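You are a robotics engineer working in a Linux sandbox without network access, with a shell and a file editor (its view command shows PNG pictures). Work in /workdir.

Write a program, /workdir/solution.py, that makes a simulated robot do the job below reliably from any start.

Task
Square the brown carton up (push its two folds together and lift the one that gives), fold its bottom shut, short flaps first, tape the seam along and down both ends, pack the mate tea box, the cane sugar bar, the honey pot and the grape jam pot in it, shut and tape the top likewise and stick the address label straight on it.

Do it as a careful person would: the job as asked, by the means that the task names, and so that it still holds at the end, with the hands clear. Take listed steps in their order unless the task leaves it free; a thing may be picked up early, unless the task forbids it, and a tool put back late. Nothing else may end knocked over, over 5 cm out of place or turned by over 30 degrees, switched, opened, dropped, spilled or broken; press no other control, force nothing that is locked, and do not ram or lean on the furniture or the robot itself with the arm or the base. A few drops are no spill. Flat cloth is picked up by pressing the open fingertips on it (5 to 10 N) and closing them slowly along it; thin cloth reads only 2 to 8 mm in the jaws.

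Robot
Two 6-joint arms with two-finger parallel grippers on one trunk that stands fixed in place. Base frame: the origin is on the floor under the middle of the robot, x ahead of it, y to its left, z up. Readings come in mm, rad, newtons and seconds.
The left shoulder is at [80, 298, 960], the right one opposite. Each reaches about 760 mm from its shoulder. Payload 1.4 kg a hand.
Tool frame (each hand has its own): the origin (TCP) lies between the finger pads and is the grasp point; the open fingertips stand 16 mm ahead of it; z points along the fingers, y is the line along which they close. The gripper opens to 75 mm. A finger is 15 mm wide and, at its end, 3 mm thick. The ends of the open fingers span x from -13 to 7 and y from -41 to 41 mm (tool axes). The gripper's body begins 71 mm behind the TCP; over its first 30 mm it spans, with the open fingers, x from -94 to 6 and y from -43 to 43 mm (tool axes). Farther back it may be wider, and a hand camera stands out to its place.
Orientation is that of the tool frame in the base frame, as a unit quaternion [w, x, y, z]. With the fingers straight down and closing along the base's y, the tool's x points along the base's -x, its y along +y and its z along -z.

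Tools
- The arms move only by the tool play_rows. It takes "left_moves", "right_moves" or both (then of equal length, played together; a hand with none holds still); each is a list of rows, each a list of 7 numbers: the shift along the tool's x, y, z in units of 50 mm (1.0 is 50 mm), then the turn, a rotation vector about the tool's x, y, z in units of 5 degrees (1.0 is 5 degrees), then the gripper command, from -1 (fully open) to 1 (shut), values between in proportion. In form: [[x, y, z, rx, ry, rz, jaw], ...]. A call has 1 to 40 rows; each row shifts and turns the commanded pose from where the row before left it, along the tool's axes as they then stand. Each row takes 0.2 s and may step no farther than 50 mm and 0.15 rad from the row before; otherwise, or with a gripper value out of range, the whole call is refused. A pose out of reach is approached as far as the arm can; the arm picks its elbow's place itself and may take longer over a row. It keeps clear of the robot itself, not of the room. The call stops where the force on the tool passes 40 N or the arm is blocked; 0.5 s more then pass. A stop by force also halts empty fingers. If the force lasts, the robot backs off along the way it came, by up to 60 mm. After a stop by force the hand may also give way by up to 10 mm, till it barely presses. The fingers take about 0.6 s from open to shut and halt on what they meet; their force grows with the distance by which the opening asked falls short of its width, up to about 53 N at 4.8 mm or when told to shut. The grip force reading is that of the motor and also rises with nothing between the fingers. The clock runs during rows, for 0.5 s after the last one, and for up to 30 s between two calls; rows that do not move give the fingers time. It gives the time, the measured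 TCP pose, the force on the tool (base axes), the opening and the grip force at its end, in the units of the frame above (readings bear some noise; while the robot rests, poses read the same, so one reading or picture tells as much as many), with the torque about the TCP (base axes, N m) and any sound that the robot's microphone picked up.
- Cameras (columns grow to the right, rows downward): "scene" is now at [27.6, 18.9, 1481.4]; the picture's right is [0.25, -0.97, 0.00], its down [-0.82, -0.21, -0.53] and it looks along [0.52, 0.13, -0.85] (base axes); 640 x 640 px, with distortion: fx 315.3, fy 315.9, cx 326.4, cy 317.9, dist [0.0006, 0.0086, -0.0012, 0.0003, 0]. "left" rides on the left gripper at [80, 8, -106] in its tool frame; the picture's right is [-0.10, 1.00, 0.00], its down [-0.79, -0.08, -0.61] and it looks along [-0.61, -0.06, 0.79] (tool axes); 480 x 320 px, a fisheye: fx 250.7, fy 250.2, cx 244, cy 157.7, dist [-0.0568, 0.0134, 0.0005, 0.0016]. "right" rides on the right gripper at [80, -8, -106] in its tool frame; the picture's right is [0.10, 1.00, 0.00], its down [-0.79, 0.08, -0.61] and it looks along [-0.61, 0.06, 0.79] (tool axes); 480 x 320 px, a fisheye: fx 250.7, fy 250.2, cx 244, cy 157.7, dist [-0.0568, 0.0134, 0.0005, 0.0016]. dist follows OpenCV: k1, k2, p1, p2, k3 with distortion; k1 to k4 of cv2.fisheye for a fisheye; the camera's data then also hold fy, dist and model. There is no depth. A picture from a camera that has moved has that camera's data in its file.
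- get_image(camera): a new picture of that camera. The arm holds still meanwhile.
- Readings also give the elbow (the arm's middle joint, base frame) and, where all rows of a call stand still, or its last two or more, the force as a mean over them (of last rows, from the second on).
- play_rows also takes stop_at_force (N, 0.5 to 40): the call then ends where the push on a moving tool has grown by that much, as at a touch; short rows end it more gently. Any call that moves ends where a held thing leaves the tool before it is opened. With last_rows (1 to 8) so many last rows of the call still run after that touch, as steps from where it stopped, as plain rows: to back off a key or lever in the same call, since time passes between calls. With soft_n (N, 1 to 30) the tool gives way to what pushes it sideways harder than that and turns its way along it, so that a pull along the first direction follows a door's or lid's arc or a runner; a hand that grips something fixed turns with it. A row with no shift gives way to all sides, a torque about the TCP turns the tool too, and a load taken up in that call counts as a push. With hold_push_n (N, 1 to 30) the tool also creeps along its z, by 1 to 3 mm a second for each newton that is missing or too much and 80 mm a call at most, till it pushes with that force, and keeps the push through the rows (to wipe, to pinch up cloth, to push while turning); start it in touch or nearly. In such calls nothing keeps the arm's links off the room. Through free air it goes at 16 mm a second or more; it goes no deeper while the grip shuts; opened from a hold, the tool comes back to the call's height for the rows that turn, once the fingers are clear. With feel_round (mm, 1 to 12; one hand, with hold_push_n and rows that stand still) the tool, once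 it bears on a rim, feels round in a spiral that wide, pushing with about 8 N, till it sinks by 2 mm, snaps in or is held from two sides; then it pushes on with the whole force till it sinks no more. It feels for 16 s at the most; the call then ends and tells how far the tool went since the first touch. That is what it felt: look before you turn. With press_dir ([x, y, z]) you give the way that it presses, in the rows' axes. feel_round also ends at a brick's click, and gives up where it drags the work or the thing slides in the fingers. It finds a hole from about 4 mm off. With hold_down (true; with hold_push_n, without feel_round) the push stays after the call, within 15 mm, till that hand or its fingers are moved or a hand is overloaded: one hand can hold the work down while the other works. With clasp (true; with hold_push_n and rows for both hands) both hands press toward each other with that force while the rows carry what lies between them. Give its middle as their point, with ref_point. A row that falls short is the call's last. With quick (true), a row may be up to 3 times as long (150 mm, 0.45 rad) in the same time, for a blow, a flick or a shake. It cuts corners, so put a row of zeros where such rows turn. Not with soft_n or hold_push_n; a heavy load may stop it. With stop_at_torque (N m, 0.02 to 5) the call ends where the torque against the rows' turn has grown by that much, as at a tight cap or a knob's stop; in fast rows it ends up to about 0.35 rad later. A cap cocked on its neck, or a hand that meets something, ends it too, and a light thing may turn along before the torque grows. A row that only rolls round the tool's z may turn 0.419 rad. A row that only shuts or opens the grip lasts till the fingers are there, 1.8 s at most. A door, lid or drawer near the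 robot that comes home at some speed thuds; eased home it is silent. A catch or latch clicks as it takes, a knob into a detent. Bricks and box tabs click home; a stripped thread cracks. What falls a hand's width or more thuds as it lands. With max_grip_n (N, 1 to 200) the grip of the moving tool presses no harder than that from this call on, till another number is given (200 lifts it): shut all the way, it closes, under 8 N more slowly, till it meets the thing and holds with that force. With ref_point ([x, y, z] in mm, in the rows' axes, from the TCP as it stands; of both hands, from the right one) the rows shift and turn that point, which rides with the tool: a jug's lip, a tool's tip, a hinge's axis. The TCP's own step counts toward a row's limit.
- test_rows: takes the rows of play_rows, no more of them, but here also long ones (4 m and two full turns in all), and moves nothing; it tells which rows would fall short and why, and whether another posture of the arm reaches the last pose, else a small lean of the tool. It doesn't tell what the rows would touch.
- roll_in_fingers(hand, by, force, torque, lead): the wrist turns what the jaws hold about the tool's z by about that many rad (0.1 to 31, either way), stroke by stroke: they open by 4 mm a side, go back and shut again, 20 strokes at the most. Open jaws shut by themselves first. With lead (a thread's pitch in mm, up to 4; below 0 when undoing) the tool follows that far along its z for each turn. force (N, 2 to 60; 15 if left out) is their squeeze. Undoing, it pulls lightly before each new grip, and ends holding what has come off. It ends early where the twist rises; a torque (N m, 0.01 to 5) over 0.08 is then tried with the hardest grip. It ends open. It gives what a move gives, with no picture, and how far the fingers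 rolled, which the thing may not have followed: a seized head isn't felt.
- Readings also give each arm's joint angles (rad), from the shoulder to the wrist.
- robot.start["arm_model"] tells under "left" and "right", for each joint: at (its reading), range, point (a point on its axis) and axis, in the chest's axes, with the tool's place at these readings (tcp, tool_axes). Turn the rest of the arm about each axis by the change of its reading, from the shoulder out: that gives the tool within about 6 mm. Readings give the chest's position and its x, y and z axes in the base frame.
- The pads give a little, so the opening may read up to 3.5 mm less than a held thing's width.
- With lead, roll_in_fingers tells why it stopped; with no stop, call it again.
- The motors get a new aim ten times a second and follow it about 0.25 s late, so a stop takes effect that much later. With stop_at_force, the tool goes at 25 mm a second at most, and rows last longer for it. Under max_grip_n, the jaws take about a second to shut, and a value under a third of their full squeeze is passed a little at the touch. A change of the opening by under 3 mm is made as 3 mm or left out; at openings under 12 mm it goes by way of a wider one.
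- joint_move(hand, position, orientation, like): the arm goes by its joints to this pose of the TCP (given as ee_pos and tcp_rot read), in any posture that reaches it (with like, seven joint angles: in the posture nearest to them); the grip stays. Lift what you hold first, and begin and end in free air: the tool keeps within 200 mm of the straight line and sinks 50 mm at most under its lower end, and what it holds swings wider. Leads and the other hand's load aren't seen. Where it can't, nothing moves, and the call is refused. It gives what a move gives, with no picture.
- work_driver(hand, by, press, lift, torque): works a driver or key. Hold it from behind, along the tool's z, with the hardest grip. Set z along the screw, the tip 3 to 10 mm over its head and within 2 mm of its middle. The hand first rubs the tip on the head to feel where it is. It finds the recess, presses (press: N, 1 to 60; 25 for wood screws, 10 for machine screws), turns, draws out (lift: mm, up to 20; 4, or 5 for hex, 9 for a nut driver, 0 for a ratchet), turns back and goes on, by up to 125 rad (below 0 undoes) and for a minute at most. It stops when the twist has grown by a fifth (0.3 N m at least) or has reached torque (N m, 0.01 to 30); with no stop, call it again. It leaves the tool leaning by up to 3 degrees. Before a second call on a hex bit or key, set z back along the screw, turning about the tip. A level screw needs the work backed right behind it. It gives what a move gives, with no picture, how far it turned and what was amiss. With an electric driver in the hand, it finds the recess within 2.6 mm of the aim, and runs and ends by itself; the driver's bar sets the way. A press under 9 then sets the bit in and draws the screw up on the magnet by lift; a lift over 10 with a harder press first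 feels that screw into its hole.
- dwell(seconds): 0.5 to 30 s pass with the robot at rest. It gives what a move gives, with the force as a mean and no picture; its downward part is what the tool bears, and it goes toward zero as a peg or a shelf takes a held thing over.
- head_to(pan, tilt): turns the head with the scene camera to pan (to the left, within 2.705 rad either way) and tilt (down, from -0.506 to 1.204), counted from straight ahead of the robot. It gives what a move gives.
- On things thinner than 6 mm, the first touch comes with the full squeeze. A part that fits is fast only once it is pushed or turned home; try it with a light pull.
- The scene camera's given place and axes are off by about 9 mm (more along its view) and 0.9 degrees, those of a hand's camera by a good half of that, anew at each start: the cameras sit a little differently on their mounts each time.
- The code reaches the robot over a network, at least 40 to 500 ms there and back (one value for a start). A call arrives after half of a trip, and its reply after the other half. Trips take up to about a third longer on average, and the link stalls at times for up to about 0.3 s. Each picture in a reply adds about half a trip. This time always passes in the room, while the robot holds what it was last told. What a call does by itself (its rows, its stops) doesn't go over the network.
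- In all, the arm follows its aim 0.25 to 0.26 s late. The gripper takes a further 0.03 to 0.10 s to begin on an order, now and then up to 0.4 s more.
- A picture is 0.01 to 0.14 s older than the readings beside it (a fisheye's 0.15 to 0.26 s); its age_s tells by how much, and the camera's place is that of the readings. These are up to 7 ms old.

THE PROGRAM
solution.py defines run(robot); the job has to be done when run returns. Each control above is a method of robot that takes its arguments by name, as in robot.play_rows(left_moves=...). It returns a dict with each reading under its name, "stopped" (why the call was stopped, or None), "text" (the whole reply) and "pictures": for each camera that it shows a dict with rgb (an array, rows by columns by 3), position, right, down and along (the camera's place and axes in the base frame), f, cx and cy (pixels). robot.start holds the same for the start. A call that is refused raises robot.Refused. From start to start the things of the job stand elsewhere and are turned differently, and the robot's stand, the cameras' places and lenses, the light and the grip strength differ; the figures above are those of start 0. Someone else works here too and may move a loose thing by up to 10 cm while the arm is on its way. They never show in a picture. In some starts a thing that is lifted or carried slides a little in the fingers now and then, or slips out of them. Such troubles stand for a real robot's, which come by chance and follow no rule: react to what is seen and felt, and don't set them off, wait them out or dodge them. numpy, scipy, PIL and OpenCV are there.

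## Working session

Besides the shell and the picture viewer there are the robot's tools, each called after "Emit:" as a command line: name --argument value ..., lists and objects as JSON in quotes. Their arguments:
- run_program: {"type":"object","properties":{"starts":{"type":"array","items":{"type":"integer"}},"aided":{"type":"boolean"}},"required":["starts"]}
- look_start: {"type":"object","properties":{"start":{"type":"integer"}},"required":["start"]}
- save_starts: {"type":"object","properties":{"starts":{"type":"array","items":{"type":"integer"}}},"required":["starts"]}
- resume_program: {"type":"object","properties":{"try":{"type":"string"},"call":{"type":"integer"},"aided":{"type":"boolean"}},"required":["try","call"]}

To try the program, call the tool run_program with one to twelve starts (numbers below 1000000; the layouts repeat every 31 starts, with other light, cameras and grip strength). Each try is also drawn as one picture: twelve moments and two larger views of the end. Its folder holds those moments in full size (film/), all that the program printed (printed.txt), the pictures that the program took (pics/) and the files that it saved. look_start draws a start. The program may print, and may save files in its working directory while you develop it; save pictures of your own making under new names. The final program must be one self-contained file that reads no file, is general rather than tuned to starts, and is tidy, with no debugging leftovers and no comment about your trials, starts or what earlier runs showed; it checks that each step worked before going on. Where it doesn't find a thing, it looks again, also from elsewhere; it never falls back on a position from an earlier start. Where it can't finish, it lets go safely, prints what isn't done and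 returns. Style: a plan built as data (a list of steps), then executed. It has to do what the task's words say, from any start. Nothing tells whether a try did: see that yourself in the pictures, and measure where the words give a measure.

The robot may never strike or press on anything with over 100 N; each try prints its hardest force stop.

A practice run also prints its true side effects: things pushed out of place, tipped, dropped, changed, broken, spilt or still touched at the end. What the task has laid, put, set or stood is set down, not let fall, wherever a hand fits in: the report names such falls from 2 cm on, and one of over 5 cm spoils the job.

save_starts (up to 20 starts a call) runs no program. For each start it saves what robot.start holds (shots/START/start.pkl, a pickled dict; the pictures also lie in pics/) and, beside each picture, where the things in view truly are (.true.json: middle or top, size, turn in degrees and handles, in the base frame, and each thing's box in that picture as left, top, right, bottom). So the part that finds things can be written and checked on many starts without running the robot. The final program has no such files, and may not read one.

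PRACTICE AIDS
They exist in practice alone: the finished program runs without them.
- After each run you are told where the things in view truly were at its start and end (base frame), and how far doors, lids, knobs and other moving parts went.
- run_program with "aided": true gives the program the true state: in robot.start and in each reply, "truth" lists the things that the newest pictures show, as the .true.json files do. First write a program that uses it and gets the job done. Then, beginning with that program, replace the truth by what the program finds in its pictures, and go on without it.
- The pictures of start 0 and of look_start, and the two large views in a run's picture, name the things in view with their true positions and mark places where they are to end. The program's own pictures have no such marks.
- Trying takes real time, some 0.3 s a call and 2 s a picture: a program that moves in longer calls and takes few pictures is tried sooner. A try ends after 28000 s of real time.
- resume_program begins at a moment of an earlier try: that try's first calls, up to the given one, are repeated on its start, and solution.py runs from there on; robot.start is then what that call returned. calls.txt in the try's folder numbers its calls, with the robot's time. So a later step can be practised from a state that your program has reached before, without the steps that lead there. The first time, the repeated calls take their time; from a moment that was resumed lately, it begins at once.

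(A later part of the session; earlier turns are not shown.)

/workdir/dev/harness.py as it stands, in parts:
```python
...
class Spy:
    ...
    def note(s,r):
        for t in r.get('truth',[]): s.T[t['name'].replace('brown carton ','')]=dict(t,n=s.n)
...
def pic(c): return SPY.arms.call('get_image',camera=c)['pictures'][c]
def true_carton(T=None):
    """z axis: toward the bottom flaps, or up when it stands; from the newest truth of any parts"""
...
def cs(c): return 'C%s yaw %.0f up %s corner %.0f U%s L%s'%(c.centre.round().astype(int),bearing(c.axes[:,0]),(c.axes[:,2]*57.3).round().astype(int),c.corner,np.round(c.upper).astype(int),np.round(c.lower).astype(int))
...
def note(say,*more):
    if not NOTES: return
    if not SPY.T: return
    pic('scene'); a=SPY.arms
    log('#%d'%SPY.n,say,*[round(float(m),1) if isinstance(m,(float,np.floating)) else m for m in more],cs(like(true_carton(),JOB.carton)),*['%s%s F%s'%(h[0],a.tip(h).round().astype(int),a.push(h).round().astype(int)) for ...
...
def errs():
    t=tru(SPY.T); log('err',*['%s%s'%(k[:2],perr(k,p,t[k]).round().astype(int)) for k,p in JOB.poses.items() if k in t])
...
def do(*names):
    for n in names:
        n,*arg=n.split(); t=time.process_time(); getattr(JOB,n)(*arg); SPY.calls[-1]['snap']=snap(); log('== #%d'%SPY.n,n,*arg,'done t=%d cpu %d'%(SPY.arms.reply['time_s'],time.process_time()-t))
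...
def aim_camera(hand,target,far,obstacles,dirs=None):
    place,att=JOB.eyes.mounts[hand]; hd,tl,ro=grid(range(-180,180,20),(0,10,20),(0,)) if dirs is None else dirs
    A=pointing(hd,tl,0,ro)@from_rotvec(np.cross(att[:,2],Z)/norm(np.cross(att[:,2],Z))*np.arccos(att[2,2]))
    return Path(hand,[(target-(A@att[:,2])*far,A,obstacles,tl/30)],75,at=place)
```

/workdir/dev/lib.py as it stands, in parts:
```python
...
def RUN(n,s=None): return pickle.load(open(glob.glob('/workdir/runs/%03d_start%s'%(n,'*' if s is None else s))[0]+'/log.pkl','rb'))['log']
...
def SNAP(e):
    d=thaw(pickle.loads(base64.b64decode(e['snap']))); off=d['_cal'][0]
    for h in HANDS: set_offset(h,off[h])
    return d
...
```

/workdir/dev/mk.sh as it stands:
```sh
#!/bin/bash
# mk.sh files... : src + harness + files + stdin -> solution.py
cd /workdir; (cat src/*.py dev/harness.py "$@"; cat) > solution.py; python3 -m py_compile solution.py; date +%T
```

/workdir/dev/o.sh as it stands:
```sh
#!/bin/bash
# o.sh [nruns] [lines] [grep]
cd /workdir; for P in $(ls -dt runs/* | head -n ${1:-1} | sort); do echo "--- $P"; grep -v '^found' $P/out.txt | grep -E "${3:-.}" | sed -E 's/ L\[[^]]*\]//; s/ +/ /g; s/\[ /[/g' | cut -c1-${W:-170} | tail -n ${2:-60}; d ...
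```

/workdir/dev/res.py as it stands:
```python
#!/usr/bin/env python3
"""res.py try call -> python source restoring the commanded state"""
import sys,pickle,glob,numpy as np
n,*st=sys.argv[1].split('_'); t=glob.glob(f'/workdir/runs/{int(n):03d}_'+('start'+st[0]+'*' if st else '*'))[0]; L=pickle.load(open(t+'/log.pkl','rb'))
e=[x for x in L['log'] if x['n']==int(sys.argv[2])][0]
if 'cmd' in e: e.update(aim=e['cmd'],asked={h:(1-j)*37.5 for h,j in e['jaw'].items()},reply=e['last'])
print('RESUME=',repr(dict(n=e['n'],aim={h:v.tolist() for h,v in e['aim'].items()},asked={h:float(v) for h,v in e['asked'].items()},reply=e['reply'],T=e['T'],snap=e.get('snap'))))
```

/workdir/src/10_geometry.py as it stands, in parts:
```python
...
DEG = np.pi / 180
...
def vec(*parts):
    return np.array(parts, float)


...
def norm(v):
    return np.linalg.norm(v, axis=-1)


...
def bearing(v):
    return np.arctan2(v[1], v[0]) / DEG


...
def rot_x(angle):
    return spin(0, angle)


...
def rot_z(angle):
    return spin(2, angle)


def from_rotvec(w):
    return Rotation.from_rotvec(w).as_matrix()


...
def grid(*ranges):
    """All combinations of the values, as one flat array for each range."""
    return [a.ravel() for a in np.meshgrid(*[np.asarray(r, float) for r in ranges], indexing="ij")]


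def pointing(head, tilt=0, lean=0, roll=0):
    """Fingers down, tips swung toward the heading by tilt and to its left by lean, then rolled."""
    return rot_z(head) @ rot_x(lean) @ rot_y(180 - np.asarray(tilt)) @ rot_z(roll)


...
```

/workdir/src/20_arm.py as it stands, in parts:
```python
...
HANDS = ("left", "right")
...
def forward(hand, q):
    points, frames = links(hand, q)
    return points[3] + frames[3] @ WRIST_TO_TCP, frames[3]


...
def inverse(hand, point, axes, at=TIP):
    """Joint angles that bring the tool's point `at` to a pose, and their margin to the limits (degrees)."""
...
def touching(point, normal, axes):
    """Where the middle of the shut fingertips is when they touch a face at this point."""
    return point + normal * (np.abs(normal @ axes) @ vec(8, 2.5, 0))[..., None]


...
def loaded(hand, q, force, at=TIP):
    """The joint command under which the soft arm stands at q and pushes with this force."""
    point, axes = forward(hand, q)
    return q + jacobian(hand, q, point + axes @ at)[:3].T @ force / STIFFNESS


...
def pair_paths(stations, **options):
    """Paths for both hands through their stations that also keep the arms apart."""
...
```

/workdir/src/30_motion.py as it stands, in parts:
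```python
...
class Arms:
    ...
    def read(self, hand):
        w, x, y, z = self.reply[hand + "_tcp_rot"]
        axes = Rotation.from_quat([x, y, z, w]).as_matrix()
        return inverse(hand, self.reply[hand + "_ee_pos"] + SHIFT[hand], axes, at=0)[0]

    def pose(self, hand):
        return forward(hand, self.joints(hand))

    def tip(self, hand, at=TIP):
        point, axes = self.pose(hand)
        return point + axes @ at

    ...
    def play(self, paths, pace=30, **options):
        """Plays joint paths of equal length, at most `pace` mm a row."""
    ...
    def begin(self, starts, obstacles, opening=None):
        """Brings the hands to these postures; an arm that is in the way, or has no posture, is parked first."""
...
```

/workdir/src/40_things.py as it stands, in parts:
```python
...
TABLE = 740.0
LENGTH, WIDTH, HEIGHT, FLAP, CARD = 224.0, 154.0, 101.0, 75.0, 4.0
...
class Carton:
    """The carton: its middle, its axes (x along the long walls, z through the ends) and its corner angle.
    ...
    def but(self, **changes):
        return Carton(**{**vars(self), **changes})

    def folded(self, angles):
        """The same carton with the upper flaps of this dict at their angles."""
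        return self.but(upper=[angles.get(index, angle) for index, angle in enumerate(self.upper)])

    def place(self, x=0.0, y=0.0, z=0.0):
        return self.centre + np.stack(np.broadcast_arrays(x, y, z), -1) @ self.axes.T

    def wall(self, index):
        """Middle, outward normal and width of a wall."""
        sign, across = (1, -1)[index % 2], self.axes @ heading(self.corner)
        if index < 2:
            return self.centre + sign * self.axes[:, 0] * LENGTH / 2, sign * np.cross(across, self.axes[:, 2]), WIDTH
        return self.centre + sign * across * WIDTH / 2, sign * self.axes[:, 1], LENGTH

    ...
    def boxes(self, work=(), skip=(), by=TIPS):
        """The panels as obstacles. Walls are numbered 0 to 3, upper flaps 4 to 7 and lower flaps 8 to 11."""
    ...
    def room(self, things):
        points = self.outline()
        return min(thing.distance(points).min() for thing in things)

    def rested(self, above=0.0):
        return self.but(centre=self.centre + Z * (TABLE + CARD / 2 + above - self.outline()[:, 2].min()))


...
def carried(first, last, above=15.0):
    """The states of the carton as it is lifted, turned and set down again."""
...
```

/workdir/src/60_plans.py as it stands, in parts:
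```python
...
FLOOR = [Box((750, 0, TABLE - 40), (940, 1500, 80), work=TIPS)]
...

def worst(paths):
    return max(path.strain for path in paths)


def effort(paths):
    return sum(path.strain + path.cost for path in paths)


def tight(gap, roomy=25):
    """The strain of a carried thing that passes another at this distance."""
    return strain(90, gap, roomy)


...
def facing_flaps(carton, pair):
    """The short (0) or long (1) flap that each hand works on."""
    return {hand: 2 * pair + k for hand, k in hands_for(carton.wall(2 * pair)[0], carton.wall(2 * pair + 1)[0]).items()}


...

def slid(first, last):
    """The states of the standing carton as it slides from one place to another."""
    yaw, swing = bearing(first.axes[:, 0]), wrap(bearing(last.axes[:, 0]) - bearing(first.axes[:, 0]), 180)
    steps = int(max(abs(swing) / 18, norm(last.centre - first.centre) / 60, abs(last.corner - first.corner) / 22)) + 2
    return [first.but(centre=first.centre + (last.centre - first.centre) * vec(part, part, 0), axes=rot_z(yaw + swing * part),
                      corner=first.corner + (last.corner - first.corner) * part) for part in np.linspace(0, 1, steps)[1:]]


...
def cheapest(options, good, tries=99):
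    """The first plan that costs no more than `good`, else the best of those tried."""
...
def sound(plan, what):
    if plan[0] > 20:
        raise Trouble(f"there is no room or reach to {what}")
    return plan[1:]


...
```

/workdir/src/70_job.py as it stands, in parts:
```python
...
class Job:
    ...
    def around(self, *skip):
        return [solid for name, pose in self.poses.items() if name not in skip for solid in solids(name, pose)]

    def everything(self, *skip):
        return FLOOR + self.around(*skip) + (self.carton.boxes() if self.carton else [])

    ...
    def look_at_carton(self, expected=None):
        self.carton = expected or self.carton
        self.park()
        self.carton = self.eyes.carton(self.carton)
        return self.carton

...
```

View /workdir/v/a.png

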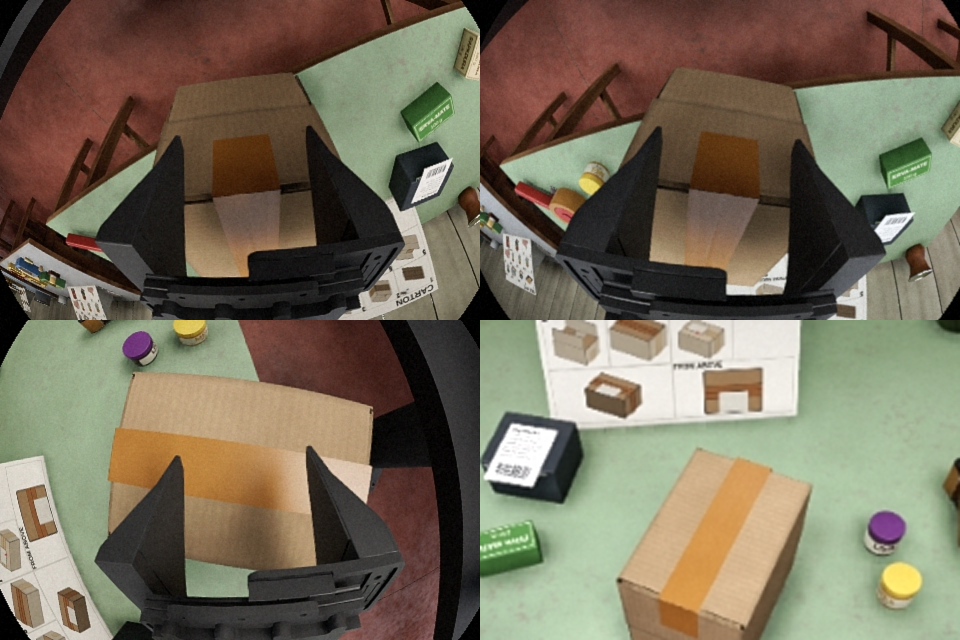

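```bash
cd /workdir; cat src/50_vision.py; cat dev/sq.py
```

```text
# ---------------------------------------------------------------- finding things in pictures
# A tone is log(red / green), log(blue / green) and log(green), counted from the table's own colour.

TONES = {"table": ((0, 0, -0.25), (0.1, 0.12, 0.8)), "card": ((0.33, -0.12, -0.45), (0.13, 0.15, 0.7)),
         "white": ((0.15, 0.19, 0.3), (0.1, 0.1, 0.4)), "sugar": ((0.2, 0.04, 0.25), (0.08, 0.1, 0.25)),
         "jam": ((0.72, 0.9, -1.0), (0.3, 0.35, 0.6)), "honey": ((0.24, -0.6, 0.17), (0.13, 0.25, 0.3)),
         "tea": ((-0.3, -0.38, -0.3), (0.19, 0.24, 0.6)), "red": ((1.25, 0.15, -1.0), (0.5, 0.3, 0.7)),
         "dark": ((0.15, 0.22, -1.9), (0.25, 0.3, 0.8))}


def sample(image, pixels):
    """The picture's values at these pixels, not a number outside it."""
    flat = np.ascontiguousarray(pixels, np.float32).reshape(-1, 1, 2)
    parts = [cv2.remap(image, part, None, cv2.INTER_LINEAR, borderValue=[np.nan] * 4)
             for part in np.array_split(flat, len(flat) // 30000 + 1)]
    return np.concatenate(parts).reshape(pixels.shape[:-1] + image.shape[2:])


def tones_of(view, balls):
    """The picture's tones, not a number where these spheres hide the room."""
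    light = np.log(cv2.GaussianBlur(view.rgb.astype(np.float32), (0, 0), 0.6) + 4)
    tones = np.dstack([light[..., 0] - light[..., 1], light[..., 2] - light[..., 1], light[..., 1]])
    top = sample(tones, view.project(np.column_stack(grid(range(380, 740, 12), range(-520, 520, 12), [TABLE]))))
    green = top[(top[:, 0] < -0.04) & (top[:, 1] < -0.04) & (top[:, 2] > 4.3)]
    tones -= np.median(green, axis=0) if len(green) > 30 else vec(-0.17, -0.18, 5.14)
    hidden = np.zeros(tones.shape[:2], np.uint8)
    for part in balls:
        for ray, pixel, radius in zip(part.centres - view.position, view.project(part.centres), part.radii):
            if ray @ view.axes[:, 2] > radius + 15:
                cv2.circle(hidden, pixel.astype(int).tolist(), int(view.focal[0] * (radius + 4) / norm(ray)) + 3, 1, -1)
    tones[hidden > 0] = np.nan
    return tones


def likeness(tones, name):
    """From 0 to 1, how much each pixel has this colour."""
    middle, spread = TONES[name]
    return 1 / (1 + (((tones - np.float32(middle)) / np.float32(spread)) ** 2).sum(-1) ** 3)


def line(a, b, inside, step=8):
    """Edge points: rows of a point, the edge's direction and a direction to its inside."""
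    count = max(1, int(norm(b - a) / step))
    points = a + (b - a) * ((np.arange(count) + 0.5) / count)[:, None]
    return np.stack([points, np.tile(unit(b - a), (count, 1)), unit(inside - points)], 1)


def rim(corners, step=8):
    return np.vstack([line(a, b, np.mean(corners, 0), step) for a, b in zip(corners, np.roll(corners, -1, 0))])


def disc(middle, radius):
    return rim(middle + heading(np.arange(0, 360, 15)) * radius)


def oblong(middle, length, width):
    return rim(middle + np.array([(1, 1, 0), (-1, 1, 0), (-1, -1, 0), (1, -1, 0)]) * vec(length, width, 0) / 2)


def block(middle, size, eye):
    """The edges that bound a cuboid as it is seen from the eye."""
    half, edges = vec(*size) / 2, []
    for k, a, b in zip(*grid(range(3), (-1, 1), (-1, 1))):
        along, u, v = np.roll(np.eye(3), -int(k), 0)
        point = middle + (a * u + b * v) * half
        if a * u @ (eye - point) * (b * v @ (eye - point)) < 0:
            edges.append(line(point - along * half, point + along * half, middle))
    return np.vstack(edges)


def placed(edges, pose):
    """Edges moved to a pose on the table: x, y and yaw."""
    moved = edges @ rot_z(pose[2]).T
    moved[:, 0, :2] += pose[:2]
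    return moved


def across(view, edges):
    """Where edge points lie in the picture, and the picture's direction out of the edge."""
    at, ahead, inside = view.project(np.stack([edges[:, 0] + shift for shift in (0, edges[:, 1], edges[:, 2])]))
    out = unit((ahead - at)[:, ::-1] * vec(1, -1) + 1e-9)
    return at, out * np.where((out * (inside - at)).sum(-1) > 0, -1, 1)[:, None]


def steps_found(image, at, out, reach):
    """Across each edge point, how far off the picture's value falls most, and by how much."""
    offsets = np.arange(-reach - 1.5, reach + 1.6, 0.5)
    profile = sample(image, at[:, None] + out[:, None] * offsets[:, None])
    fall = profile[:, :-4] - profile[:, 4:]
    fall = np.nan_to_num(norm(fall) if fall.ndim == 3 else fall)
    best = (fall * np.exp(-0.5 * (offsets[2:-2] / reach) ** 2))[:, 1:-1].argmax(1) + 1
    before, peak, after = (fall[np.arange(len(at)), best + k] for k in (-1, 0, 1))
    nudge = np.clip(0.25 * (after - before) / np.maximum(2 * peak - before - after, 1e-3), -0.25, 0.25)
    return offsets[2:-2][best] + nudge, peak


def refine(model, start, spread, reaches, usable=None, first=None):
    """Fits numbers so that a model's edges lie on those in the pictures; also gives the trust in each point.

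    model(numbers) lists (view, image, edges); usable(numbers) may give a weight for each edge point."""
    numbers, spread = np.array(start if first is None else first, float), np.asarray(spread, float)
    for reach in reaches:
        found = []
        for view, image, edges in model(numbers):
            at, out = across(view, edges)
            offset, strength = steps_found(image, at, out, reach)
            found.append((at + out * offset[:, None], out, np.clip(strength * 4 - 0.6, 0, 1)))
        target, out, weight = map(np.concatenate, zip(*found))
        weight = weight * (usable(numbers) if usable else 1)

        def miss(trial):
            return ((np.vstack([view.project(edges[:, 0]) for view, _, edges in model(trial)]) - target) * out).sum(-1)

        now, change = miss(numbers), np.zeros(len(numbers))
        slope = np.column_stack([(miss(numbers + step) - now) * 50 for step in np.diag(spread / 50)])
        for _ in range(6):
            trust = weight / (1 + ((now + slope @ change) / (0.6 + reach / 4)) ** 2) ** 2
            change = -np.linalg.solve(slope.T * trust @ slope / 2 + np.eye(len(numbers)),
                                      slope.T * trust @ now / 2 + (numbers - start) / spread)
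        numbers = numbers + change * spread
    return numbers, trust


class Look:
    """How a thing looks: its colour, that round it, its size and its edges for an eye in its own frame."""

    def __init__(self, colour, ground, size, edges, turns=(0, 180), solid=False):
        self.colour, self.ground, self.size, self.edges, self.turns, self.solid = colour, ground, size, edges, turns, solid

    def image(self, view):
        return 1 - likeness(view.tones, self.ground) if self.solid else likeness(view.tones, self.colour)

    def outline(self, view, pose):
        return self.edges((view.position - vec(*pose[:2], 0)) @ rot_z(pose[2]))

    def spot(self, view, low, high):
        """The place within these bounds where a patch of the thing's colour and size stands out most."""
        x, y = np.meshgrid(*[np.arange(a - 60, b + 60, 4.0) for a, b in zip(low, high)])
        tones = sample(view.tones, view.project(np.dstack([x, y, np.full(x.shape, TABLE + self.size[2])])))
        colour, ground = (np.nan_to_num(likeness(tones, name)) for name in (self.colour, self.ground))
        inner, outer = (int(self.size[1] / 4),) * 2, (int(self.size[0] / 4) + 12,) * 2
        score = (cv2.blur(colour, inner) + 0.3 * cv2.blur(ground - colour, outer))[15:-15, 15:-15]
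        best = np.unravel_index(score.argmax(), score.shape)
        return vec(x[15:, 15:][best], y[15:, 15:][best])

    def find(self, view, low, high):
        """The thing's pose within these bounds, and how much of its outline shows there (0 to 1)."""
        image, middle, options = self.image(view), self.spot(view, low, high), []
        shifts = np.column_stack(grid(*[np.linspace(-1, 1, 15) * (12 + self.size[1] / 6)] * 2, [0]))
        centre = vec(*middle, TABLE + self.size[2])
        moves = view.project(centre + shifts) - view.project(centre)
        for yaw in np.arange(*self.turns, 900 / self.size[0]):
            at, out = across(view, placed(self.outline(view, (*middle, yaw)), (*middle, yaw)))
            fall = sum(sample(image, at - out * d + moves[:, None]) - sample(image, at + out * d + moves[:, None])
                       for d in (1.5, 3.5))
            scores = np.nan_to_num(fall).mean(1)
            options.append((scores.max(), vec(*middle + shifts[scores.argmax(), :2], yaw)))
        pose = max(options, key=lambda option: option[0])[1]
        edges = self.outline(view, pose)
        pose, trust = refine(lambda pose: [(view, image, placed(edges, pose))], pose, (10, 10, 10), (5, 3, 2))
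        return pose, trust.mean()


def box_look(colour):
    size = GOODS[colour]
    return Look(colour, "table", size, lambda eye: block(Z * (TABLE + size[2] / 2), size, eye), solid=True)


def pot_look(colour):
    return Look(colour, "table", GOODS[colour], lambda eye: disc(Z * (TABLE + 45), 25.5), turns=(0, 1))


def flat_edges(eye):
    """The flat carton's outline: that of its lower layer toward the eye, and that of its upper layer elsewhere."""
    edges = []
    for side in (1, -1):
        long, short = side * eye[1] > 126, side * eye[0] > 186
        height = 1 if short else 11 + 2 * side
        ends = [((-180, 126.5), (32, 126.5), 0), ((40, 126.5), (180, 126.5), 9)] if long else [
            ((-180, 126.5), (-40, 126.5), 4), ((-30, 126.5), (180, 126.5), 13)]
        ends += [((side * x, a), (side * x, b), height) for x, a, b in ((183, -120, -56), (186, -46, 46), (183, 56, 120))]
        edges += [line(vec(a[0], a[1] * side, TABLE + z), vec(b[0], b[1] * side, TABLE + z), Z * TABLE) for a, b, z in ends]
    return np.vstack(edges)


LOOKS = {"flat": Look("card", "table", (370, 251, 11), flat_edges),
         "tea": box_look("tea"), "sugar": box_look("sugar"),
         "honey": pot_look("honey"), "jam": pot_look("jam"),
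         "label": Look("white", "dark", (114, 76, 75), lambda eye: oblong(Z * (TABLE + 75), 114, 76), turns=(-85, 85)),
         "gun": Look("red", "table", (72, 72, 57), lambda eye: np.vstack(
             [disc(Z * (TABLE + 57), 36), block(vec(-121, -30.5, TABLE + 29), (118, 19, 36), eye)]), turns=(0, 360))}
WORK_AREA = ((290, -620), (730, 580))


def find_leaflet(view):
    """The middle of the foot of the biggest white thing behind the work, and its yaw."""
    behind = np.zeros(view.rgb.shape[:2], np.uint8)
    corners = np.column_stack(grid((600, 1150), (-550, 500), (TABLE, TABLE + 280)))
    cv2.fillConvexPoly(behind, cv2.convexHull(view.project(corners).astype(np.int32)), 1)
    _, labels, stats, _ = cv2.connectedComponentsWithStats(behind * (likeness(view.tones, "white") > 0.6))
    pixels = np.argwhere(labels == 1 + stats[1:, cv2.CC_STAT_AREA].argmax())[:, ::-1]
    left, right = view.at_height(pixels[(pixels @ np.array([(-0.6, 0.6), (1, 1)])).argmax(0)], TABLE)
    return vec(*(left + right)[:2] / 2, bearing(left - right) - 90)


def right_way_round(view, pose):
    """The flat carton's pose, turned half round if the slots between its flaps show there."""
    slots = np.stack(np.broadcast_arrays(np.arange(-39, -26, 2), np.r_[-115:-55:8, 60:120:8][:, None], 12), -1)
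    poses = [pose, vec(*pose[:2], wrap(pose[2] + 180))]
    return min(poses, key=lambda pose: np.nanmean(sample(view.tones, view.project(
        slots @ rot_z(pose[2]).T + vec(*pose[:2], TABLE)))[..., 2].min(-1)))


PANEL_CORNERS = np.array([(0, 1, 1), (0, -1, 1), (0, -1, -1), (0, 1, -1)])


def panel_corners(boxes):
    return np.array([box.centre + PANEL_CORNERS * box.half @ box.axes.T for box in boxes])


def panel_edges(boxes):
    corners, parts = panel_corners(boxes), np.linspace(0.06, 0.94, 12)[:, None, None, None]
    along = np.roll(corners, -1, 1) - corners
    points = corners + along * parts
    return np.stack(np.broadcast_arrays(points, unit(along), unit(corners.mean(1, keepdims=True) - points)), -2).reshape(-1, 3, 3)


def in_sight(eye, points, boxes):
    """Which of the points no panel hides."""
    seen = np.ones(len(points), bool)
    for box in boxes:
        start, way = (points - box.centre) @ box.axes, unit(eye - points) @ box.axes
        far = -start[:, 0] / np.where(abs(way[:, 0]) > 1e-6, way[:, 0], 1e-6)
        seen &= (far < 5) | (np.abs(start + way * far[:, None]) > box.half + 2)[:, 1:].any(1)
    return seen


def silhouette(view, boxes):
    mask = np.zeros(view.rgb.shape[:2], np.uint8)
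    for corners in view.project(panel_corners(boxes)):
        cv2.fillConvexPoly(mask, np.rint(corners * 16).astype(np.int32), 1, shift=4)
    return mask


def fit_carton(view, expected):
    """The carton's place, corner and upper flaps in the scene picture, and how much of it looks like card."""
    upright = expected.axes[2, 2] > 0.7
    cover = np.nan_to_num(likeness(view.tones, "card") - likeness(view.tones, "table") - likeness(view.tones, "white") / 2)
    shades = view.tones * np.float32((3, 2, 1.5))

    def state(numbers):
        x, y, turn, corner, *upper = numbers
        height = expected.centre[2] if upright else TABLE + CARD / 2 + np.sin(corner * DEG) * WIDTH / 2
        return expected.but(centre=vec(x, y, height), axes=rot_z(turn) @ expected.axes, corner=corner, upper=upper)

    def best_shift(numbers):
        carton = state(numbers)
        mask = silhouette(view, carton.boxes())
        left, top, wide, high = cv2.boundingRect(mask)
        window = np.pad(cover, 45)[top:top + high + 90, left:left + wide + 90]
        _, score, _, at = cv2.minMaxLoc(cv2.matchTemplate(window, np.float32(mask[top:top + high, left:left + wide]), cv2.TM_CCORR))
        return score, np.r_[view.at_height(view.project(carton.centre) + at - 45, carton.centre[2])[:2], numbers[2:]]

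    def evidence(numbers):
        boxes = state(numbers).boxes()
        edges = panel_edges(boxes)
        edges = edges[in_sight(view.position, edges[:, 0], boxes)]
        strength = steps_found(shades, *across(view, edges), 1)[1]
        return (np.minimum(strength, 0.45) - 0.22).sum() + (cover * silhouette(view, boxes)).sum() / 25

    def scan(numbers, index, values):
        return max((np.r_[numbers[:index], value, numbers[index + 1:]] for value in values), key=evidence)

    def visible(numbers):
        boxes = state(numbers).boxes()
        return in_sight(view.position, panel_edges(boxes)[:, 0], boxes)

    def settled(numbers, reaches):
        return refine(lambda numbers: [(view, shades, panel_edges(state(numbers).boxes()))], numbers,
                      [8, 8, 5, 5] + [8 if upright else 0.5] * 4, reaches, visible)[0]

    numbers = vec(*expected.centre[:2], 0, expected.corner, *expected.upper)
    corners = expected.corner + np.arange(-30, 31, 10) if upright else np.r_[2, 15:121:12]
    for turns, corners in ((range(-40, 41, 8), corners), (range(-6, 7, 2), None)):
        corners = numbers[3] + np.arange(-6, 7, 3) if corners is None else corners
        numbers = max((best_shift(np.r_[numbers[:2], numbers[2] + turn, max(2, corner), numbers[4:]])
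                       for turn in turns for corner in corners), key=lambda option: option[0])[1]
    numbers = settled(numbers, (5, 3))
    for index in range(4, 8) if upright else ():
        numbers = scan(numbers, index, range(-16, 101, 4))
    carton = state(settled(numbers, (4, 3, 2)))
    carton.corner = max(2, carton.corner)
    mask = silhouette(view, carton.boxes()) > 0
    return carton, 1 - np.nanmean(likeness(view.tones[mask], "table") + likeness(view.tones[mask], "white")) * 4


from lib import *
import sys
from multiprocessing import Pool
def f(i):
    flat,P=layout(i); th=around(P); t=time.time()
    c,paths,states=squaring_paths(flat,th); o='%2d yaw %4.0f at %s sq %.1f (%.1f %.1f)'%(i,bearing(flat.axes[:,0]),flat.centre[:2].round().astype(int),c,paths['left'].strain,paths['right'].strain)
    tube=lying(flat.wall(3)[0],bearing(flat.axes[:,0]),50)
    p=standing_plan(tube,th); o+=' stand %.1f %s'%(p[0],p[1].hand[0])
    if p[0]>3.5:
        d=dragging_plan(tube,th); p=standing_plan(d[2][-1],th); o+=' drag %.1f %s stand %.1f'%(d[0],d[1].hand[0],p[0])
    up=p[2][-1]; o+=' ->%s %.0f'%(up.centre[:2].round().astype(int),bearing(up.axes[:,0]))
    return o+' t%.0f'%(time.time()-t)
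with Pool(2) as p:
    for o in p.imap(f,[int(a) for a in sys.argv[1:]] or range(31)): print(o,flush=True)
```

```bash
cd /workdir; python3 - <<'EOF'
p='src/40_things.py'; s=open(p).read()
s=s.replace('''    def place(self, x=0.0''','''    def half_round(self, axis):
        """The same carton, described in axes that are turned half round their x (0) or z (2)."""
        if axis == 2:
            order = (1, 0, 3, 2)
            return Carton(self.centre, self.axes @ rot_z(180), *[[end[k] for k in order] for end in (self.upper, self.lower)], self.corner)
        order = (0, 1, 3, 2)
        return Carton(self.centre, self.axes @ rot_x(180), *[[end[k] for k in order] for end in (self.lower, self.upper)], 180 - self.corner)

    def place(self, x=0.0''')
open(p,'w').write(s)
p='src/60_plans.py'; s=open(p).read()
s=s.replace('''def slid(first, last):''','''def clasping_paths(first, goal, obstacles):
    """The spread fingertips of both hands press on the long walls and carry the carton between them."""
    states, stations = carried(first, goal, 18), {}
    slant, swing, roll, shift = grid((35, 45, 55), range(-30, 31, 10), (0, 180), (-25, 0))
    for hand, index in facing_flaps(goal, 1).items():
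        outward = goal.wall(index)[1]
        axes = goal.axes.T @ from_rotvec(outward * swing[:, None] * DEG) @ pointing(bearing(-outward), slant, 0, roll)
        stations[hand] = []
        for carton, gap, high in [(first, 30, 40), (first, 12, 0)] + [(state, 0, 0) for state in states] + [(goal, 14, 0), (goal, 30, 50)]:
            middle, normal, _ = carton.wall(index)
            point = middle + carton.axes[:, 2] * (12 + shift / 2)[:, None] + normal * (CARD / 2 + gap) + Z * high
            stations[hand].append((touching(point, normal, carton.axes @ axes), carton.axes @ axes,
                                   FLOOR + obstacles + carton.boxes(work=[index], by=8), abs(slant - 50) / 50 + abs(swing) / 100))
    paths = pair_paths(stations, opening=CLASP_OPENING, rigid=True, roomy=14)
    return effort(paths.values()) + tight(min(carton.room(obstacles) for carton in states[1:]) + 3), paths, states


def tumbling_plan(carton, things):
    """Turns the carton a quarter round between both hands, its upper side away from the robot."""
    across = carton.axes[:, 1] * np.sign(carton.axes[1, 1])
    turned = from_rotvec(across * 90 * DEG) @ carton.axes
    goals = [carton.but(centre=vec(x, y, 0), axes=rot_z(yaw + 90 - bearing(across)) @ turned).rested()
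             for x, y, yaw in zip(*grid(range(460, 541, 20), range(-80, 81, 20), range(-30, 1, 10)))]
    goals.sort(key=lambda goal: tight(goal.room(things), 70) + norm((goal.centre - carton.centre)[:2]) / 200
               + norm(goal.axes - turned).sum())
    return cheapest((clasping_paths(carton, goal, things) for goal in goals), 3, 10)


def slid(first, last):''')
s=s.replace('''def worst(paths):''','''CLASP_OPENING = 56


def worst(paths):''')
open(p,'w').write(s)
p='src/50_vision.py'; s=open(p).read()
s=s.replace('''    upright = expected.axes[2, 2] > 0.7
''','''    upright, prone = np.abs(expected.axes[2, :0:-1]) > 0.7
    firm = max(expected.lower) > 80
''')
s=s.replace('''height = expected.centre[2] if upright else TABLE + CARD / 2 + np.sin(corner * DEG) * WIDTH / 2''','''height = TABLE + CARD / 2 + np.sin(corner * DEG) * WIDTH / 2 if prone else expected.centre[2]''')
s=s.replace('''[8, 8, 5, 5] + [8''','''[8, 8, 5, 0.1 if firm else 5] + [8''')
s=s.replace('''    corners = expected.corner + np.arange(-30, 31, 10) if upright else np.r_[2, 15:121:12]
    for turns, corners in ((range(-40, 41, 8), corners), (range(-6, 7, 2), None)):
        corners = numbers[3] + np.arange(-6, 7, 3) if corners is None else corners
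''','''    corners = np.r_[2, 15:121:12] - numbers[3] if prone else np.arange(-30, 31, 10)
    for turns, corners in ((range(-40, 41, 8), corners), (range(-6, 7, 2), np.arange(-6, 7, 3))):
        corners = [90] if firm else numbers[3] + corners
''')
open(p,'w').write(s)
p='src/70_job.py'; s=open(p).read()
s+='''
    def tumble(self):
        arms = self.arms
        paths, states = sound(tumbling_plan(self.carton, self.around()), "turn the carton over")
        walls = facing_flaps(states[-1], 1)

        def pressing(steps, force, lift=0.65):
            return {hand: [loaded(hand, paths[hand].q[step + 2], Z * lift - states[step].wall(walls[hand])[1] * force)
                           for step in steps] for hand in HANDS}

        arms.begin({hand: paths[hand].q[0] for hand in HANDS}, self.everything(), CLASP_OPENING)
        arms.play({hand: paths[hand].q[1] for hand in HANDS}, 12)
        for force in (1, 7):
            arms.play(pressing([0], force, 0), 6)
            note("clasp", norm(arms.tip("left") - arms.tip("right")))
        arms.play(pressing([1], 7), 8)
        note("lifted")
        arms.play(pressing(range(2, len(states) - 1), 7), 12)
        note("turned", norm(arms.tip("left") - arms.tip("right")))
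        arms.play(pressing([len(states) - 1], 7, -1.5), 6)
        note("down")
        arms.play(pressing([len(states) - 1], 0, 0), 6)
        arms.play({hand: paths[hand].q[-2:] for hand in HANDS}, 12)
        self.look_at_carton(states[-1])

    def turn_over(self):
        self.carton = self.carton.folded(dict.fromkeys(range(4), 90)).half_round(0)
        self.tumble()
        self.tumble()
'''
open(p,'w').write(s)
EOF
cat > dev/_t.py <<'EOF'
from lib import *
e=RUN(76,9)[-1]; d=SNAP(e); th=around(d['poses']); c=d['carton'].folded(dict.fromkeys(range(4), 90)).half_round(0)
for k in range(2):
    t=time.time(); cost,paths,st=tumbling_plan(c,th); c=st[-1]
    print(cost,len(st),c.centre,c.axes.round(2).tolist(),time.time()-t)
    for h,p in paths.items(): print(h,p.strain,p.cost,p.picks[0],(p.q[[0,2,-3]]/DEG).round())
EOF
cd dev; OMP_NUM_THREADS=1 python3 _t.py
```

```text
46.68711963189297 9 [460.  -40.  856.7] [[0.0, -0.34, -0.94], [-0.0, -0.94, 0.34], [-1.0, 0.0, -0.0]] 4.457767963409424
left 41.4629121603748 4.433704551125435 15 [[ -5.  51. 118. -79. -55. -90.]
 [ -9.  59. 117. -86. -51. -90.]
 [-15.  58.  56.  70. -35. -84.]]
right 0.269840815317903 0.5206621050748269 56 [[ 30.   0. 165. -59.   4. -66.]
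 [ 34.  20. 161. -75.  -0. -65.]
 [  5.  31. 104.  35.  60. -44.]]
3.1637652439812776 9 [460.  -40.  792.5] [[-0.94, -0.34, -0.0], [0.34, -0.94, 0.0], [-0.0, 0.0, 1.0]] 4.352637529373169
left 1.114644983679029 0.44532448348183695 42 [[ -7.  51. 117. -78. -58. -90.]
 [-11.  59. 116. -85. -54. -90.]
 [-13.  71.  51.  65. -45. -80.]]
right 1.0316256324882642 0.5721701443321474 56 [[ 20.   3. 167. -63.  18. -70.]
 [ 26.  24. 163. -80.  13. -69.]
 [  5.  40. 108.  23.  60. -44.]]
```

```bash
cd /workdir; python3 - <<'EOF'
p='src/60_plans.py'; s=open(p).read()
s=s.replace('''slant, swing, roll, shift = grid((35, 45, 55), range(-30, 31, 10), (0, 180), (-25, 0))''','''slant, swing, roll, *spot = grid((35, 45, 55), range(-30, 31, 6), (0, 180), (-35, 0, 35), [0], (-10, 12))
    spot = np.column_stack(spot)''')
s=s.replace('''middle + carton.axes[:, 2] * (12 + shift / 2)[:, None] + normal''','''middle + spot @ carton.axes.T + normal''')
s=s.replace('''abs(slant - 50) / 50 + abs(swing) / 100))''','''abs(slant - 50) / 50 + abs(spot[:, 0]) / 70))''')
open(p,'w').write(s)
EOF
cat >> dev/_t.py <<'EOF'
c=d['carton'].folded(dict.fromkeys(range(4), 90)).half_round(0)
cost,paths,st=tumbling_plan(c,th); p=paths['left']; print((p.q/DEG).round()); print([inverse('left',*forward('left',q),at=0)[1].round() for q in p.q])
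EOF
cd dev; OMP_NUM_THREADS=1 python3 _t.py
```

```text
3.511743014350561 9 [460.  -20.  856.7] [[0.0, -0.34, -0.94], [-0.0, -0.94, 0.34], [-1.0, 0.0, -0.0]] 5.26552939414978
left 1.011300172774791 1.116054662428834 190 [[ -6.  59.  98. -76. -64. -95.]
 [ -9.  65.  98. -81. -61. -93.]
 [-10.  65.  55.  63. -45. -76.]]
right 1.094350047263685 0.29003813188325106 267 [[ 30.   6. 166. -65.   4. -66.]
 [ 34.  25. 161. -80.  -0. -65.]
 [  9.  28. 110.  26.  59. -36.]]
2.05354612294239 9 [460.  -20.  792.5] [[-0.94, -0.34, -0.0], [0.34, -0.94, 0.0], [-0.0, 0.0, 1.0]] 0.756476640701294
left 0.8906138674909322 0.38186716768504986 200 [[ -4.  52. 115. -77. -61. -90.]
 [ -8.  59. 114. -84. -57. -90.]
 [-10.  72.  52.  66. -44. -77.]]
right 0.5974967402385443 0.1835683475278635 266 [[ 23.   6. 164. -63.  15. -69.]
 [ 28.  25. 160. -77.  10. -68.]
 [  8.  41. 109.  15.  59. -38.]]
[[ -6.  59.  98. -76. -64. -95.]
 [ -8.  65.  97. -81. -62. -94.]
 [ -9.  65.  98. -81. -61. -93.]
 [ -9.  61. 100. -80. -61. -93.]
 [ -9.  50. 103. -51. -60. -86.]
 [ -9.  44.  99. -21. -58. -81.]
 [-10.  43.  91.   5. -55. -77.]
 [-10.  47.  81.  27. -52. -75.]
 [-10.  54.  69.  47. -48. -75.]
 [-10.  64.  54.  65. -45. -76.]
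 [-10.  65.  55.  63. -45. -76.]
 [ -9.  67.  53.  66. -45. -74.]
 [ -7.  66.  44.  78. -45. -72.]]
[np.float64(13.0), np.float64(8.0), np.float64(8.0), np.float64(9.0), np.float64(28.0), np.float64(30.0), np.float64(33.0), np.float64(36.0), np.float64(33.0), np.float64(17.0), np.float64(18.0), np.float64(15.0), np.float64(8.0)]
```

```bash
cd /workdir; python3 dev/res.py 76_9 262 > dev/_r.py
dev/mk.sh dev/_r.py <<'EOF'
def main(a):
    do('turn_over')
    c=JOB.carton
    p=aim_camera('left',c.place(0,0,0),300,JOB.everything())
    a.begin({'left':p.q[0]},JOB.everything(),75); pic('left')
    JOB.look_at_carton(); errs()
EOF
```

```text
10:58:01
```

Emit:
resume_program --try "076_start9" --call 262 --aided true

```text
start 9: the program ran to its end; ended at 780 s after 42 calls; force stops 0; side effects: none; picture: runs/077_start9/film.png
truly, at the start (base frame, mm): brown carton middle [511.0, 56.0, 742.0], turned -91.0 degrees; mate tea box middle [577.0, 256.0, 761.0], turned 130.0 degrees; brown carton inside top [467.0, 57.0, 818.0], turned -91.0 degrees; cane sugar bar middle [481.0, 406.0, 758.0], turned -27.0 degrees; honey pot middle [482.0, -279.0, 763.0], turned -140.0 degrees; grape jam pot middle [574.0, -274.0, 763.0], turned -95.0 degrees; address label middle [693.0, 267.0, 815.0], turned -103.0 degrees; brown carton back bottom flap middle [420.0, -92.0, 751.0], turned to 0.0 degrees (shut 90.0, open 0.0); brown carton front bottom flap middle [423.0, 58.0, 742.0], turned to 0.0 degrees (shut 90.0, open 0.0); brown carton left bottom flap middle [427.0, 93.0, 748.0], turned to 0.0 degrees (shut 90.0, open 0.0); brown carton back wall middle [509.0, -93.0, 751.0], turned to 178.0 degrees (shut 90.0, open 0.0); brown carton left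 wall middle [512.0, 92.0, 748.0], turned to 2.0 degrees (shut 90.0, open 0.0); brown carton back top flap middle [597.0, -95.0, 751.0], turned to 0.0 degrees (shut 90.0, open 0.0)
truly, at the end (base frame, mm): brown carton middle [426.0, -106.0, 867.0], turned -21.0 degrees; mate tea box middle [556.0, 285.0, 761.0], turned 106.0 degrees; brown carton inside top [454.0, -33.0, 909.0], turned -21.0 degrees; cane sugar bar middle [481.0, 406.0, 758.0], turned -27.0 degrees; honey pot middle [482.0, -279.0, 763.0], turned -140.0 degrees; grape jam pot middle [574.0, -274.0, 763.0], turned -95.0 degrees; address label middle [693.0, 267.0, 815.0], turned -103.0 degrees; red tape gun middle [551.0, -476.0, 769.0], turned 50.0 degrees; brown carton front bottom flap middle [440.0, -69.0, 916.0], turned to 90.0 degrees (shut 90.0, open 0.0)
truly, parts that move: brown carton back bottom flap turns from 90 (shut) to 0 (open) degrees: 0 at the start, 0 to 90.3 on the way, 89.8 at the end; brown carton front bottom flap turns from 90 (shut) to 0 (open) degrees: 0 at the start, 0 to 90.2 on the way, 90 at the end; brown carton left bottom flap turns from 90 (shut) to 0 (open) degrees: 0 at the start, 0 to 90 on the way, 89.7 at the end; brown carton back wall turns from 90 (shut) to 0 (open) degrees: 178 at the start, 90.1 to 178 on the way, 90.1 at the end; brown carton left wall turns from 90 (shut) to 0 (open) degrees: 2 at the start, 2 to 89.9 on the way, 89.9 at the end; brown carton back top flap turns from 90 (shut) to 0 (open) degrees: 0 at the start, 0 to 0 on the way, 0 at the end; brown carton left top flap turns from 90 (shut) to 0 (open) degrees: 0.3 at the start, -0.2 to 0.3 on the way, -0.1 at the end; brown carton front top flap turns from 90 (shut) to 0 (open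) degrees: 2.7 at the start, -0.7 to 2.7 on the way, 1.9 at the end
```

```bash
cd /workdir; dev/o.sh 1 70
```

```text
--- runs/077_start9
#267 clasp 171.5 C[467 -25 866] yaw -25 up [0 0 57] corner 90 U[90 90 90 90] l[532 39 878] F[0 -1 0] r[430 -98 860] F[1 0 0] 
#269 clasp 164.6 C[472 -26 867] yaw -29 up [0 -1 57] corner 90 U[90 90 90 90] l[530 37 876] F[-3 -6 0] r[429 -92 861] F[4 5 -1] 
#271 lifted C[472 -26 883] yaw -29 up [-1 -1 57] corner 90 U[90 90 90 90] l[530 37 894] F[-3 -6 0] r[429 -92 877] F[3 5 1] 
#274 turned 159.5 C[474 -30 881] yaw -15 up [6 24 52] corner 90 U[90 90 90 90] l[510 53 885] F[-3 -10 -6] r[453 -81 951] F[0 10 -13] 
#276 down C[475 -24 881] yaw -15 up [7 26 51] corner 90 U[90 90 90 90] l[512 58 879] F[-1 -13 -11] r[455 -77 947] F[1 10 -17] 
#281 LOOK 0.87 C[459 -38 857] yaw -53 up [-52 24 0] corner 90 U[0 0 0 0] ERR [-3 -14 -8] -26 0 [-90 -90 -90 -90]
#286 clasp 166.9 C[456 -37 864] yaw -26 up [1 1 57] corner 90 U[90 90 90 90] l[503 36 857] F[0 -2 0] r[432 -115 861] F[1 1 0] 
#288 clasp 161.3 C[456 -37 866] yaw -26 up [0 0 57] corner 90 U[90 90 90 90] l[501 34 860] F[-2 -7 -1] r[432 -112 862] F[4 6 0] 
#290 lifted C[455 -39 878] yaw -25 up [1 0 57] corner 90 U[90 90 90 90] l[499 32 873] F[-2 -7 -1] r[432 -114 874] F[2 5 1] 
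#293 turned 159.1 C[451 -37 865] yaw -19 up [0 1 57] corner 90 U[90 90 90 90] l[488 36 808] F[-3 -6 0] r[433 -113 808] F[2 5 0] 
#295 down C[451 -40 871] yaw 159 up [-1 -2 57] corner 90 U[90 90 90 90] l[479 27 782] F[-1 -3 -1] r[434 -113 785] F[2 4 -1] 
#300 LOOK 0.94 C[447 -36 793] yaw 160 up [0 0 57] corner 90 U[2 -6 67 -6] ERR [-8 -2 -71] 2 0 [-88 -96 -23 -96]
== #300 turn_over done t=761 cpu 20
#304 LOOK 0.94 C[446 -37 793] yaw 160 up [0 0 57] corner 90 U[-17 -6 73 -7] ERR [-9 -3 -71] 2 0 [-107 -96 -17 -97]
err te[20 -28 27] su[-2 3 0] ho[-4 0 0] ja[-4 1 0] la[-1 3 0] gu[0 8 0]
```

```bash
cd /workdir; python3 - <<'EOF'
p='src/70_job.py'; s=open(p).read()
s=s.replace('''        arms.play(pressing(range(2, len(states) - 1), 7), 12)
        note("turned", norm(arms.tip("left") - arms.tip("right")))
''','''        for step in range(2, len(states) - 1):
            arms.play(pressing([step], 7), 12)
            note("turned", norm(arms.tip("left") - arms.tip("right")), cs(states[step])[:45], *[(arms.pose(h)[1][:,1] @ true_carton().axes[:,1]*57.3).round() for h in HANDS])
''')
open(p,'w').write(s)
EOF
dev/mk.sh dev/_r.py <<'EOF'
def main(a):
    JOB.carton = JOB.carton.folded(dict.fromkeys(range(4), 90)).half_round(0)
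    do('tumble')
EOF
```

```text
11:05:04
```

Emit:
resume_program --try "076_start9" --call 262 --aided true

```text
start 9: the program ran to its end; ended at 727 s after 28 calls; force stops 0; side effects: none; picture: runs/078_start9/film.png
truly, at the start (base frame, mm): brown carton middle [511.0, 56.0, 742.0], turned -91.0 degrees; mate tea box middle [577.0, 256.0, 761.0], turned 130.0 degrees; brown carton inside top [467.0, 57.0, 818.0], turned -91.0 degrees; cane sugar bar middle [481.0, 406.0, 758.0], turned -27.0 degrees; honey pot middle [482.0, -279.0, 763.0], turned -140.0 degrees; grape jam pot middle [574.0, -274.0, 763.0], turned -95.0 degrees; address label middle [693.0, 267.0, 815.0], turned -103.0 degrees; brown carton back bottom flap middle [420.0, -92.0, 751.0], turned to 0.0 degrees (shut 90.0, open 0.0); brown carton front bottom flap middle [423.0, 58.0, 742.0], turned to 0.0 degrees (shut 90.0, open 0.0); brown carton left bottom flap middle [427.0, 93.0, 748.0], turned to 0.0 degrees (shut 90.0, open 0.0); brown carton back wall middle [509.0, -93.0, 751.0], turned to 178.0 degrees (shut 90.0, open 0.0); brown carton left wall middle [512.0, 92.0, 748.0], turned to 2.0 degrees (shut 90.0, open 0.0); brown carton back top flap middle [597.0, -95.0, 751.0], turned to 0.0 degrees (shut 90.0, open 0.0)
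truly, at the end (base frame, mm): brown carton middle [473.0, 27.0, 895.0], turned -15.0 degrees; mate tea box middle [556.0, 285.0, 761.0], turned 106.0 degrees; brown carton inside top [484.0, 70.0, 819.0], turned -15.0 degrees; cane sugar bar middle [481.0, 406.0, 758.0], turned -27.0 degrees; honey pot middle [482.0, -279.0, 763.0], turned -140.0 degrees; grape jam pot middle [574.0, -274.0, 763.0], turned -95.0 degrees; address label middle [693.0, 267.0, 815.0], turned -103.0 degrees; red tape gun middle [551.0, -476.0, 769.0], turned 50.0 degrees; brown carton front top flap middle [450.0, -59.0, 896.0], turned to -0.1 degrees (shut 90.0, open 0.0)
truly, parts that move: brown carton back bottom flap turns from 90 (shut) to 0 (open) degrees: 0 at the start, 0 to 90.2 on the way, 89.9 at the end; brown carton front bottom flap turns from 90 (shut) to 0 (open) degrees: 0 at the start, 0 to 90.2 on the way, 90 at the end; brown carton left bottom flap turns from 90 (shut) to 0 (open) degrees: 0 at the start, 0 to 89.9 on the way, 89.7 at the end; brown carton back wall turns from 90 (shut) to 0 (open) degrees: 178 at the start, 90.1 to 178 on the way, 90.1 at the end; brown carton left wall turns from 90 (shut) to 0 (open) degrees: 2 at the start, 2 to 89.9 on the way, 89.9 at the end; brown carton back top flap turns from 90 (shut) to 0 (open) degrees: 0 at the start, -1 to 45.7 on the way, 20.6 at the end; brown carton right wall turns from 90 (shut) to 0 (open) degrees: 89.9 at the start, 89.9 to 89.9 on the way, 89.9 at the end; brown carton right top flap turns from 90 (shut) to 0 (open) degrees: 0 at the start, -5.5 to 0 on the way, -1.2 at the end
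```

```bash
cd /workdir; W=230 dev/o.sh 1 70; python3 - <<'EOF'
import glob,cv2,numpy as np
fs=sorted(glob.glob('/workdir/runs/078_start9/pics/*scene.png'))[-10:]
h=[cv2.resize(cv2.imread(f)[170:400,200:460],None,fx=1.25,fy=1.25,interpolation=cv2.INTER_CUBIC) for f in fs[2:8]]
cv2.imwrite('/workdir/v/a.png',np.vstack([np.hstack(h[:3]),np.hstack(h[3:6])]))
EOF
```

```text
--- runs/078_start9
#267 clasp 171.1 C[467 -25 866] yaw -25 up [0 0 57] corner 90 U[90 90 90 90] l[532 39 879] F[0 -1 0] r[429 -96 860] F[2 1 0] 
#269 clasp 166.0 C[468 -25 867] yaw -25 up [0 0 57] corner 90 U[90 90 90 90] l[530 37 879] F[-3 -6 0] r[428 -93 861] F[4 6 -1] 
#271 lifted C[473 -27 881] yaw -30 up [-3 0 57] corner 90 U[90 90 90 90] l[531 37 894] F[-3 -6 -1] r[429 -92 876] F[2 5 1] 
#273 turned 157.4 C[464 -22 910] yaw -24 up [-14 6 -55] corne 10.0 -0.0 C[473 -27 880] yaw -38 up [7 9 56] corner 90 U[90 90 90 90] l[532 36 903] F[-4 -5 1] r[429 -81 920] F[5 6 -2] 
#275 turned 156.4 C[464 -22 925] yaw -24 up [-27 11 -50] corne 11.0 -1.0 C[466 -27 884] yaw -34 up [10 14 55] corner 90 U[90 90 90 90] l[526 38 902] F[-3 -5 2] r[428 -78 939] F[3 4 -1] 
#277 turned 155.4 C[463 -21 928] yaw -23 up [-38 15 -41] corne 13.0 -0.0 C[462 -30 886] yaw -28 up [10 19 53] corner 90 U[90 90 90 90] l[518 41 898] F[-2 -5 2] r[430 -76 950] F[3 4 -2] 
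#279 turned 155.4 C[462 -21 920] yaw -23 up [-46 18 -29] corne 13.0 -1.0 C[465 -30 884] yaw -22 up [8 20 53] corner 90 U[90 90 90 90] l[513 43 891] F[-3 -5 1] r[437 -77 953] F[2 4 -4] 
#281 turned 154.1 C[461 -20 901] yaw -23 up [-52 19 -15] corne 14.0 -2.0 C[471 -33 881] yaw -16 up [7 23 52] corner 90 U[90 90 90 90] l[509 47 887] F[-3 -6 -2] r[448 -81 948] F[1 6 -7] 
#283 turned 159.8 C[460 -20 875] yaw -90 up [-54 20 0] corne 10.0 -12.0 C[473 -30 881] yaw -15 up [7 24 51] corner 90 U[90 90 90 90] l[509 53 884] F[-3 -10 -6] r[454 -80 953] F[0 10 -13] 
#285 down C[475 -24 881] yaw -15 up [7 26 50] corner 90 U[90 90 90 90] l[512 59 879] F[-1 -13 -11] r[456 -75 950] F[1 10 -18] 
#290 LOOK 0.92 C[459 -19 857] yaw -43 up [-55 15 0] corner 90 U[0 0 0 0] ERR [-20 -43 39] 152 0 [-90 -90 -90 -90]
== #290 tumble done t=726 cpu 30
```

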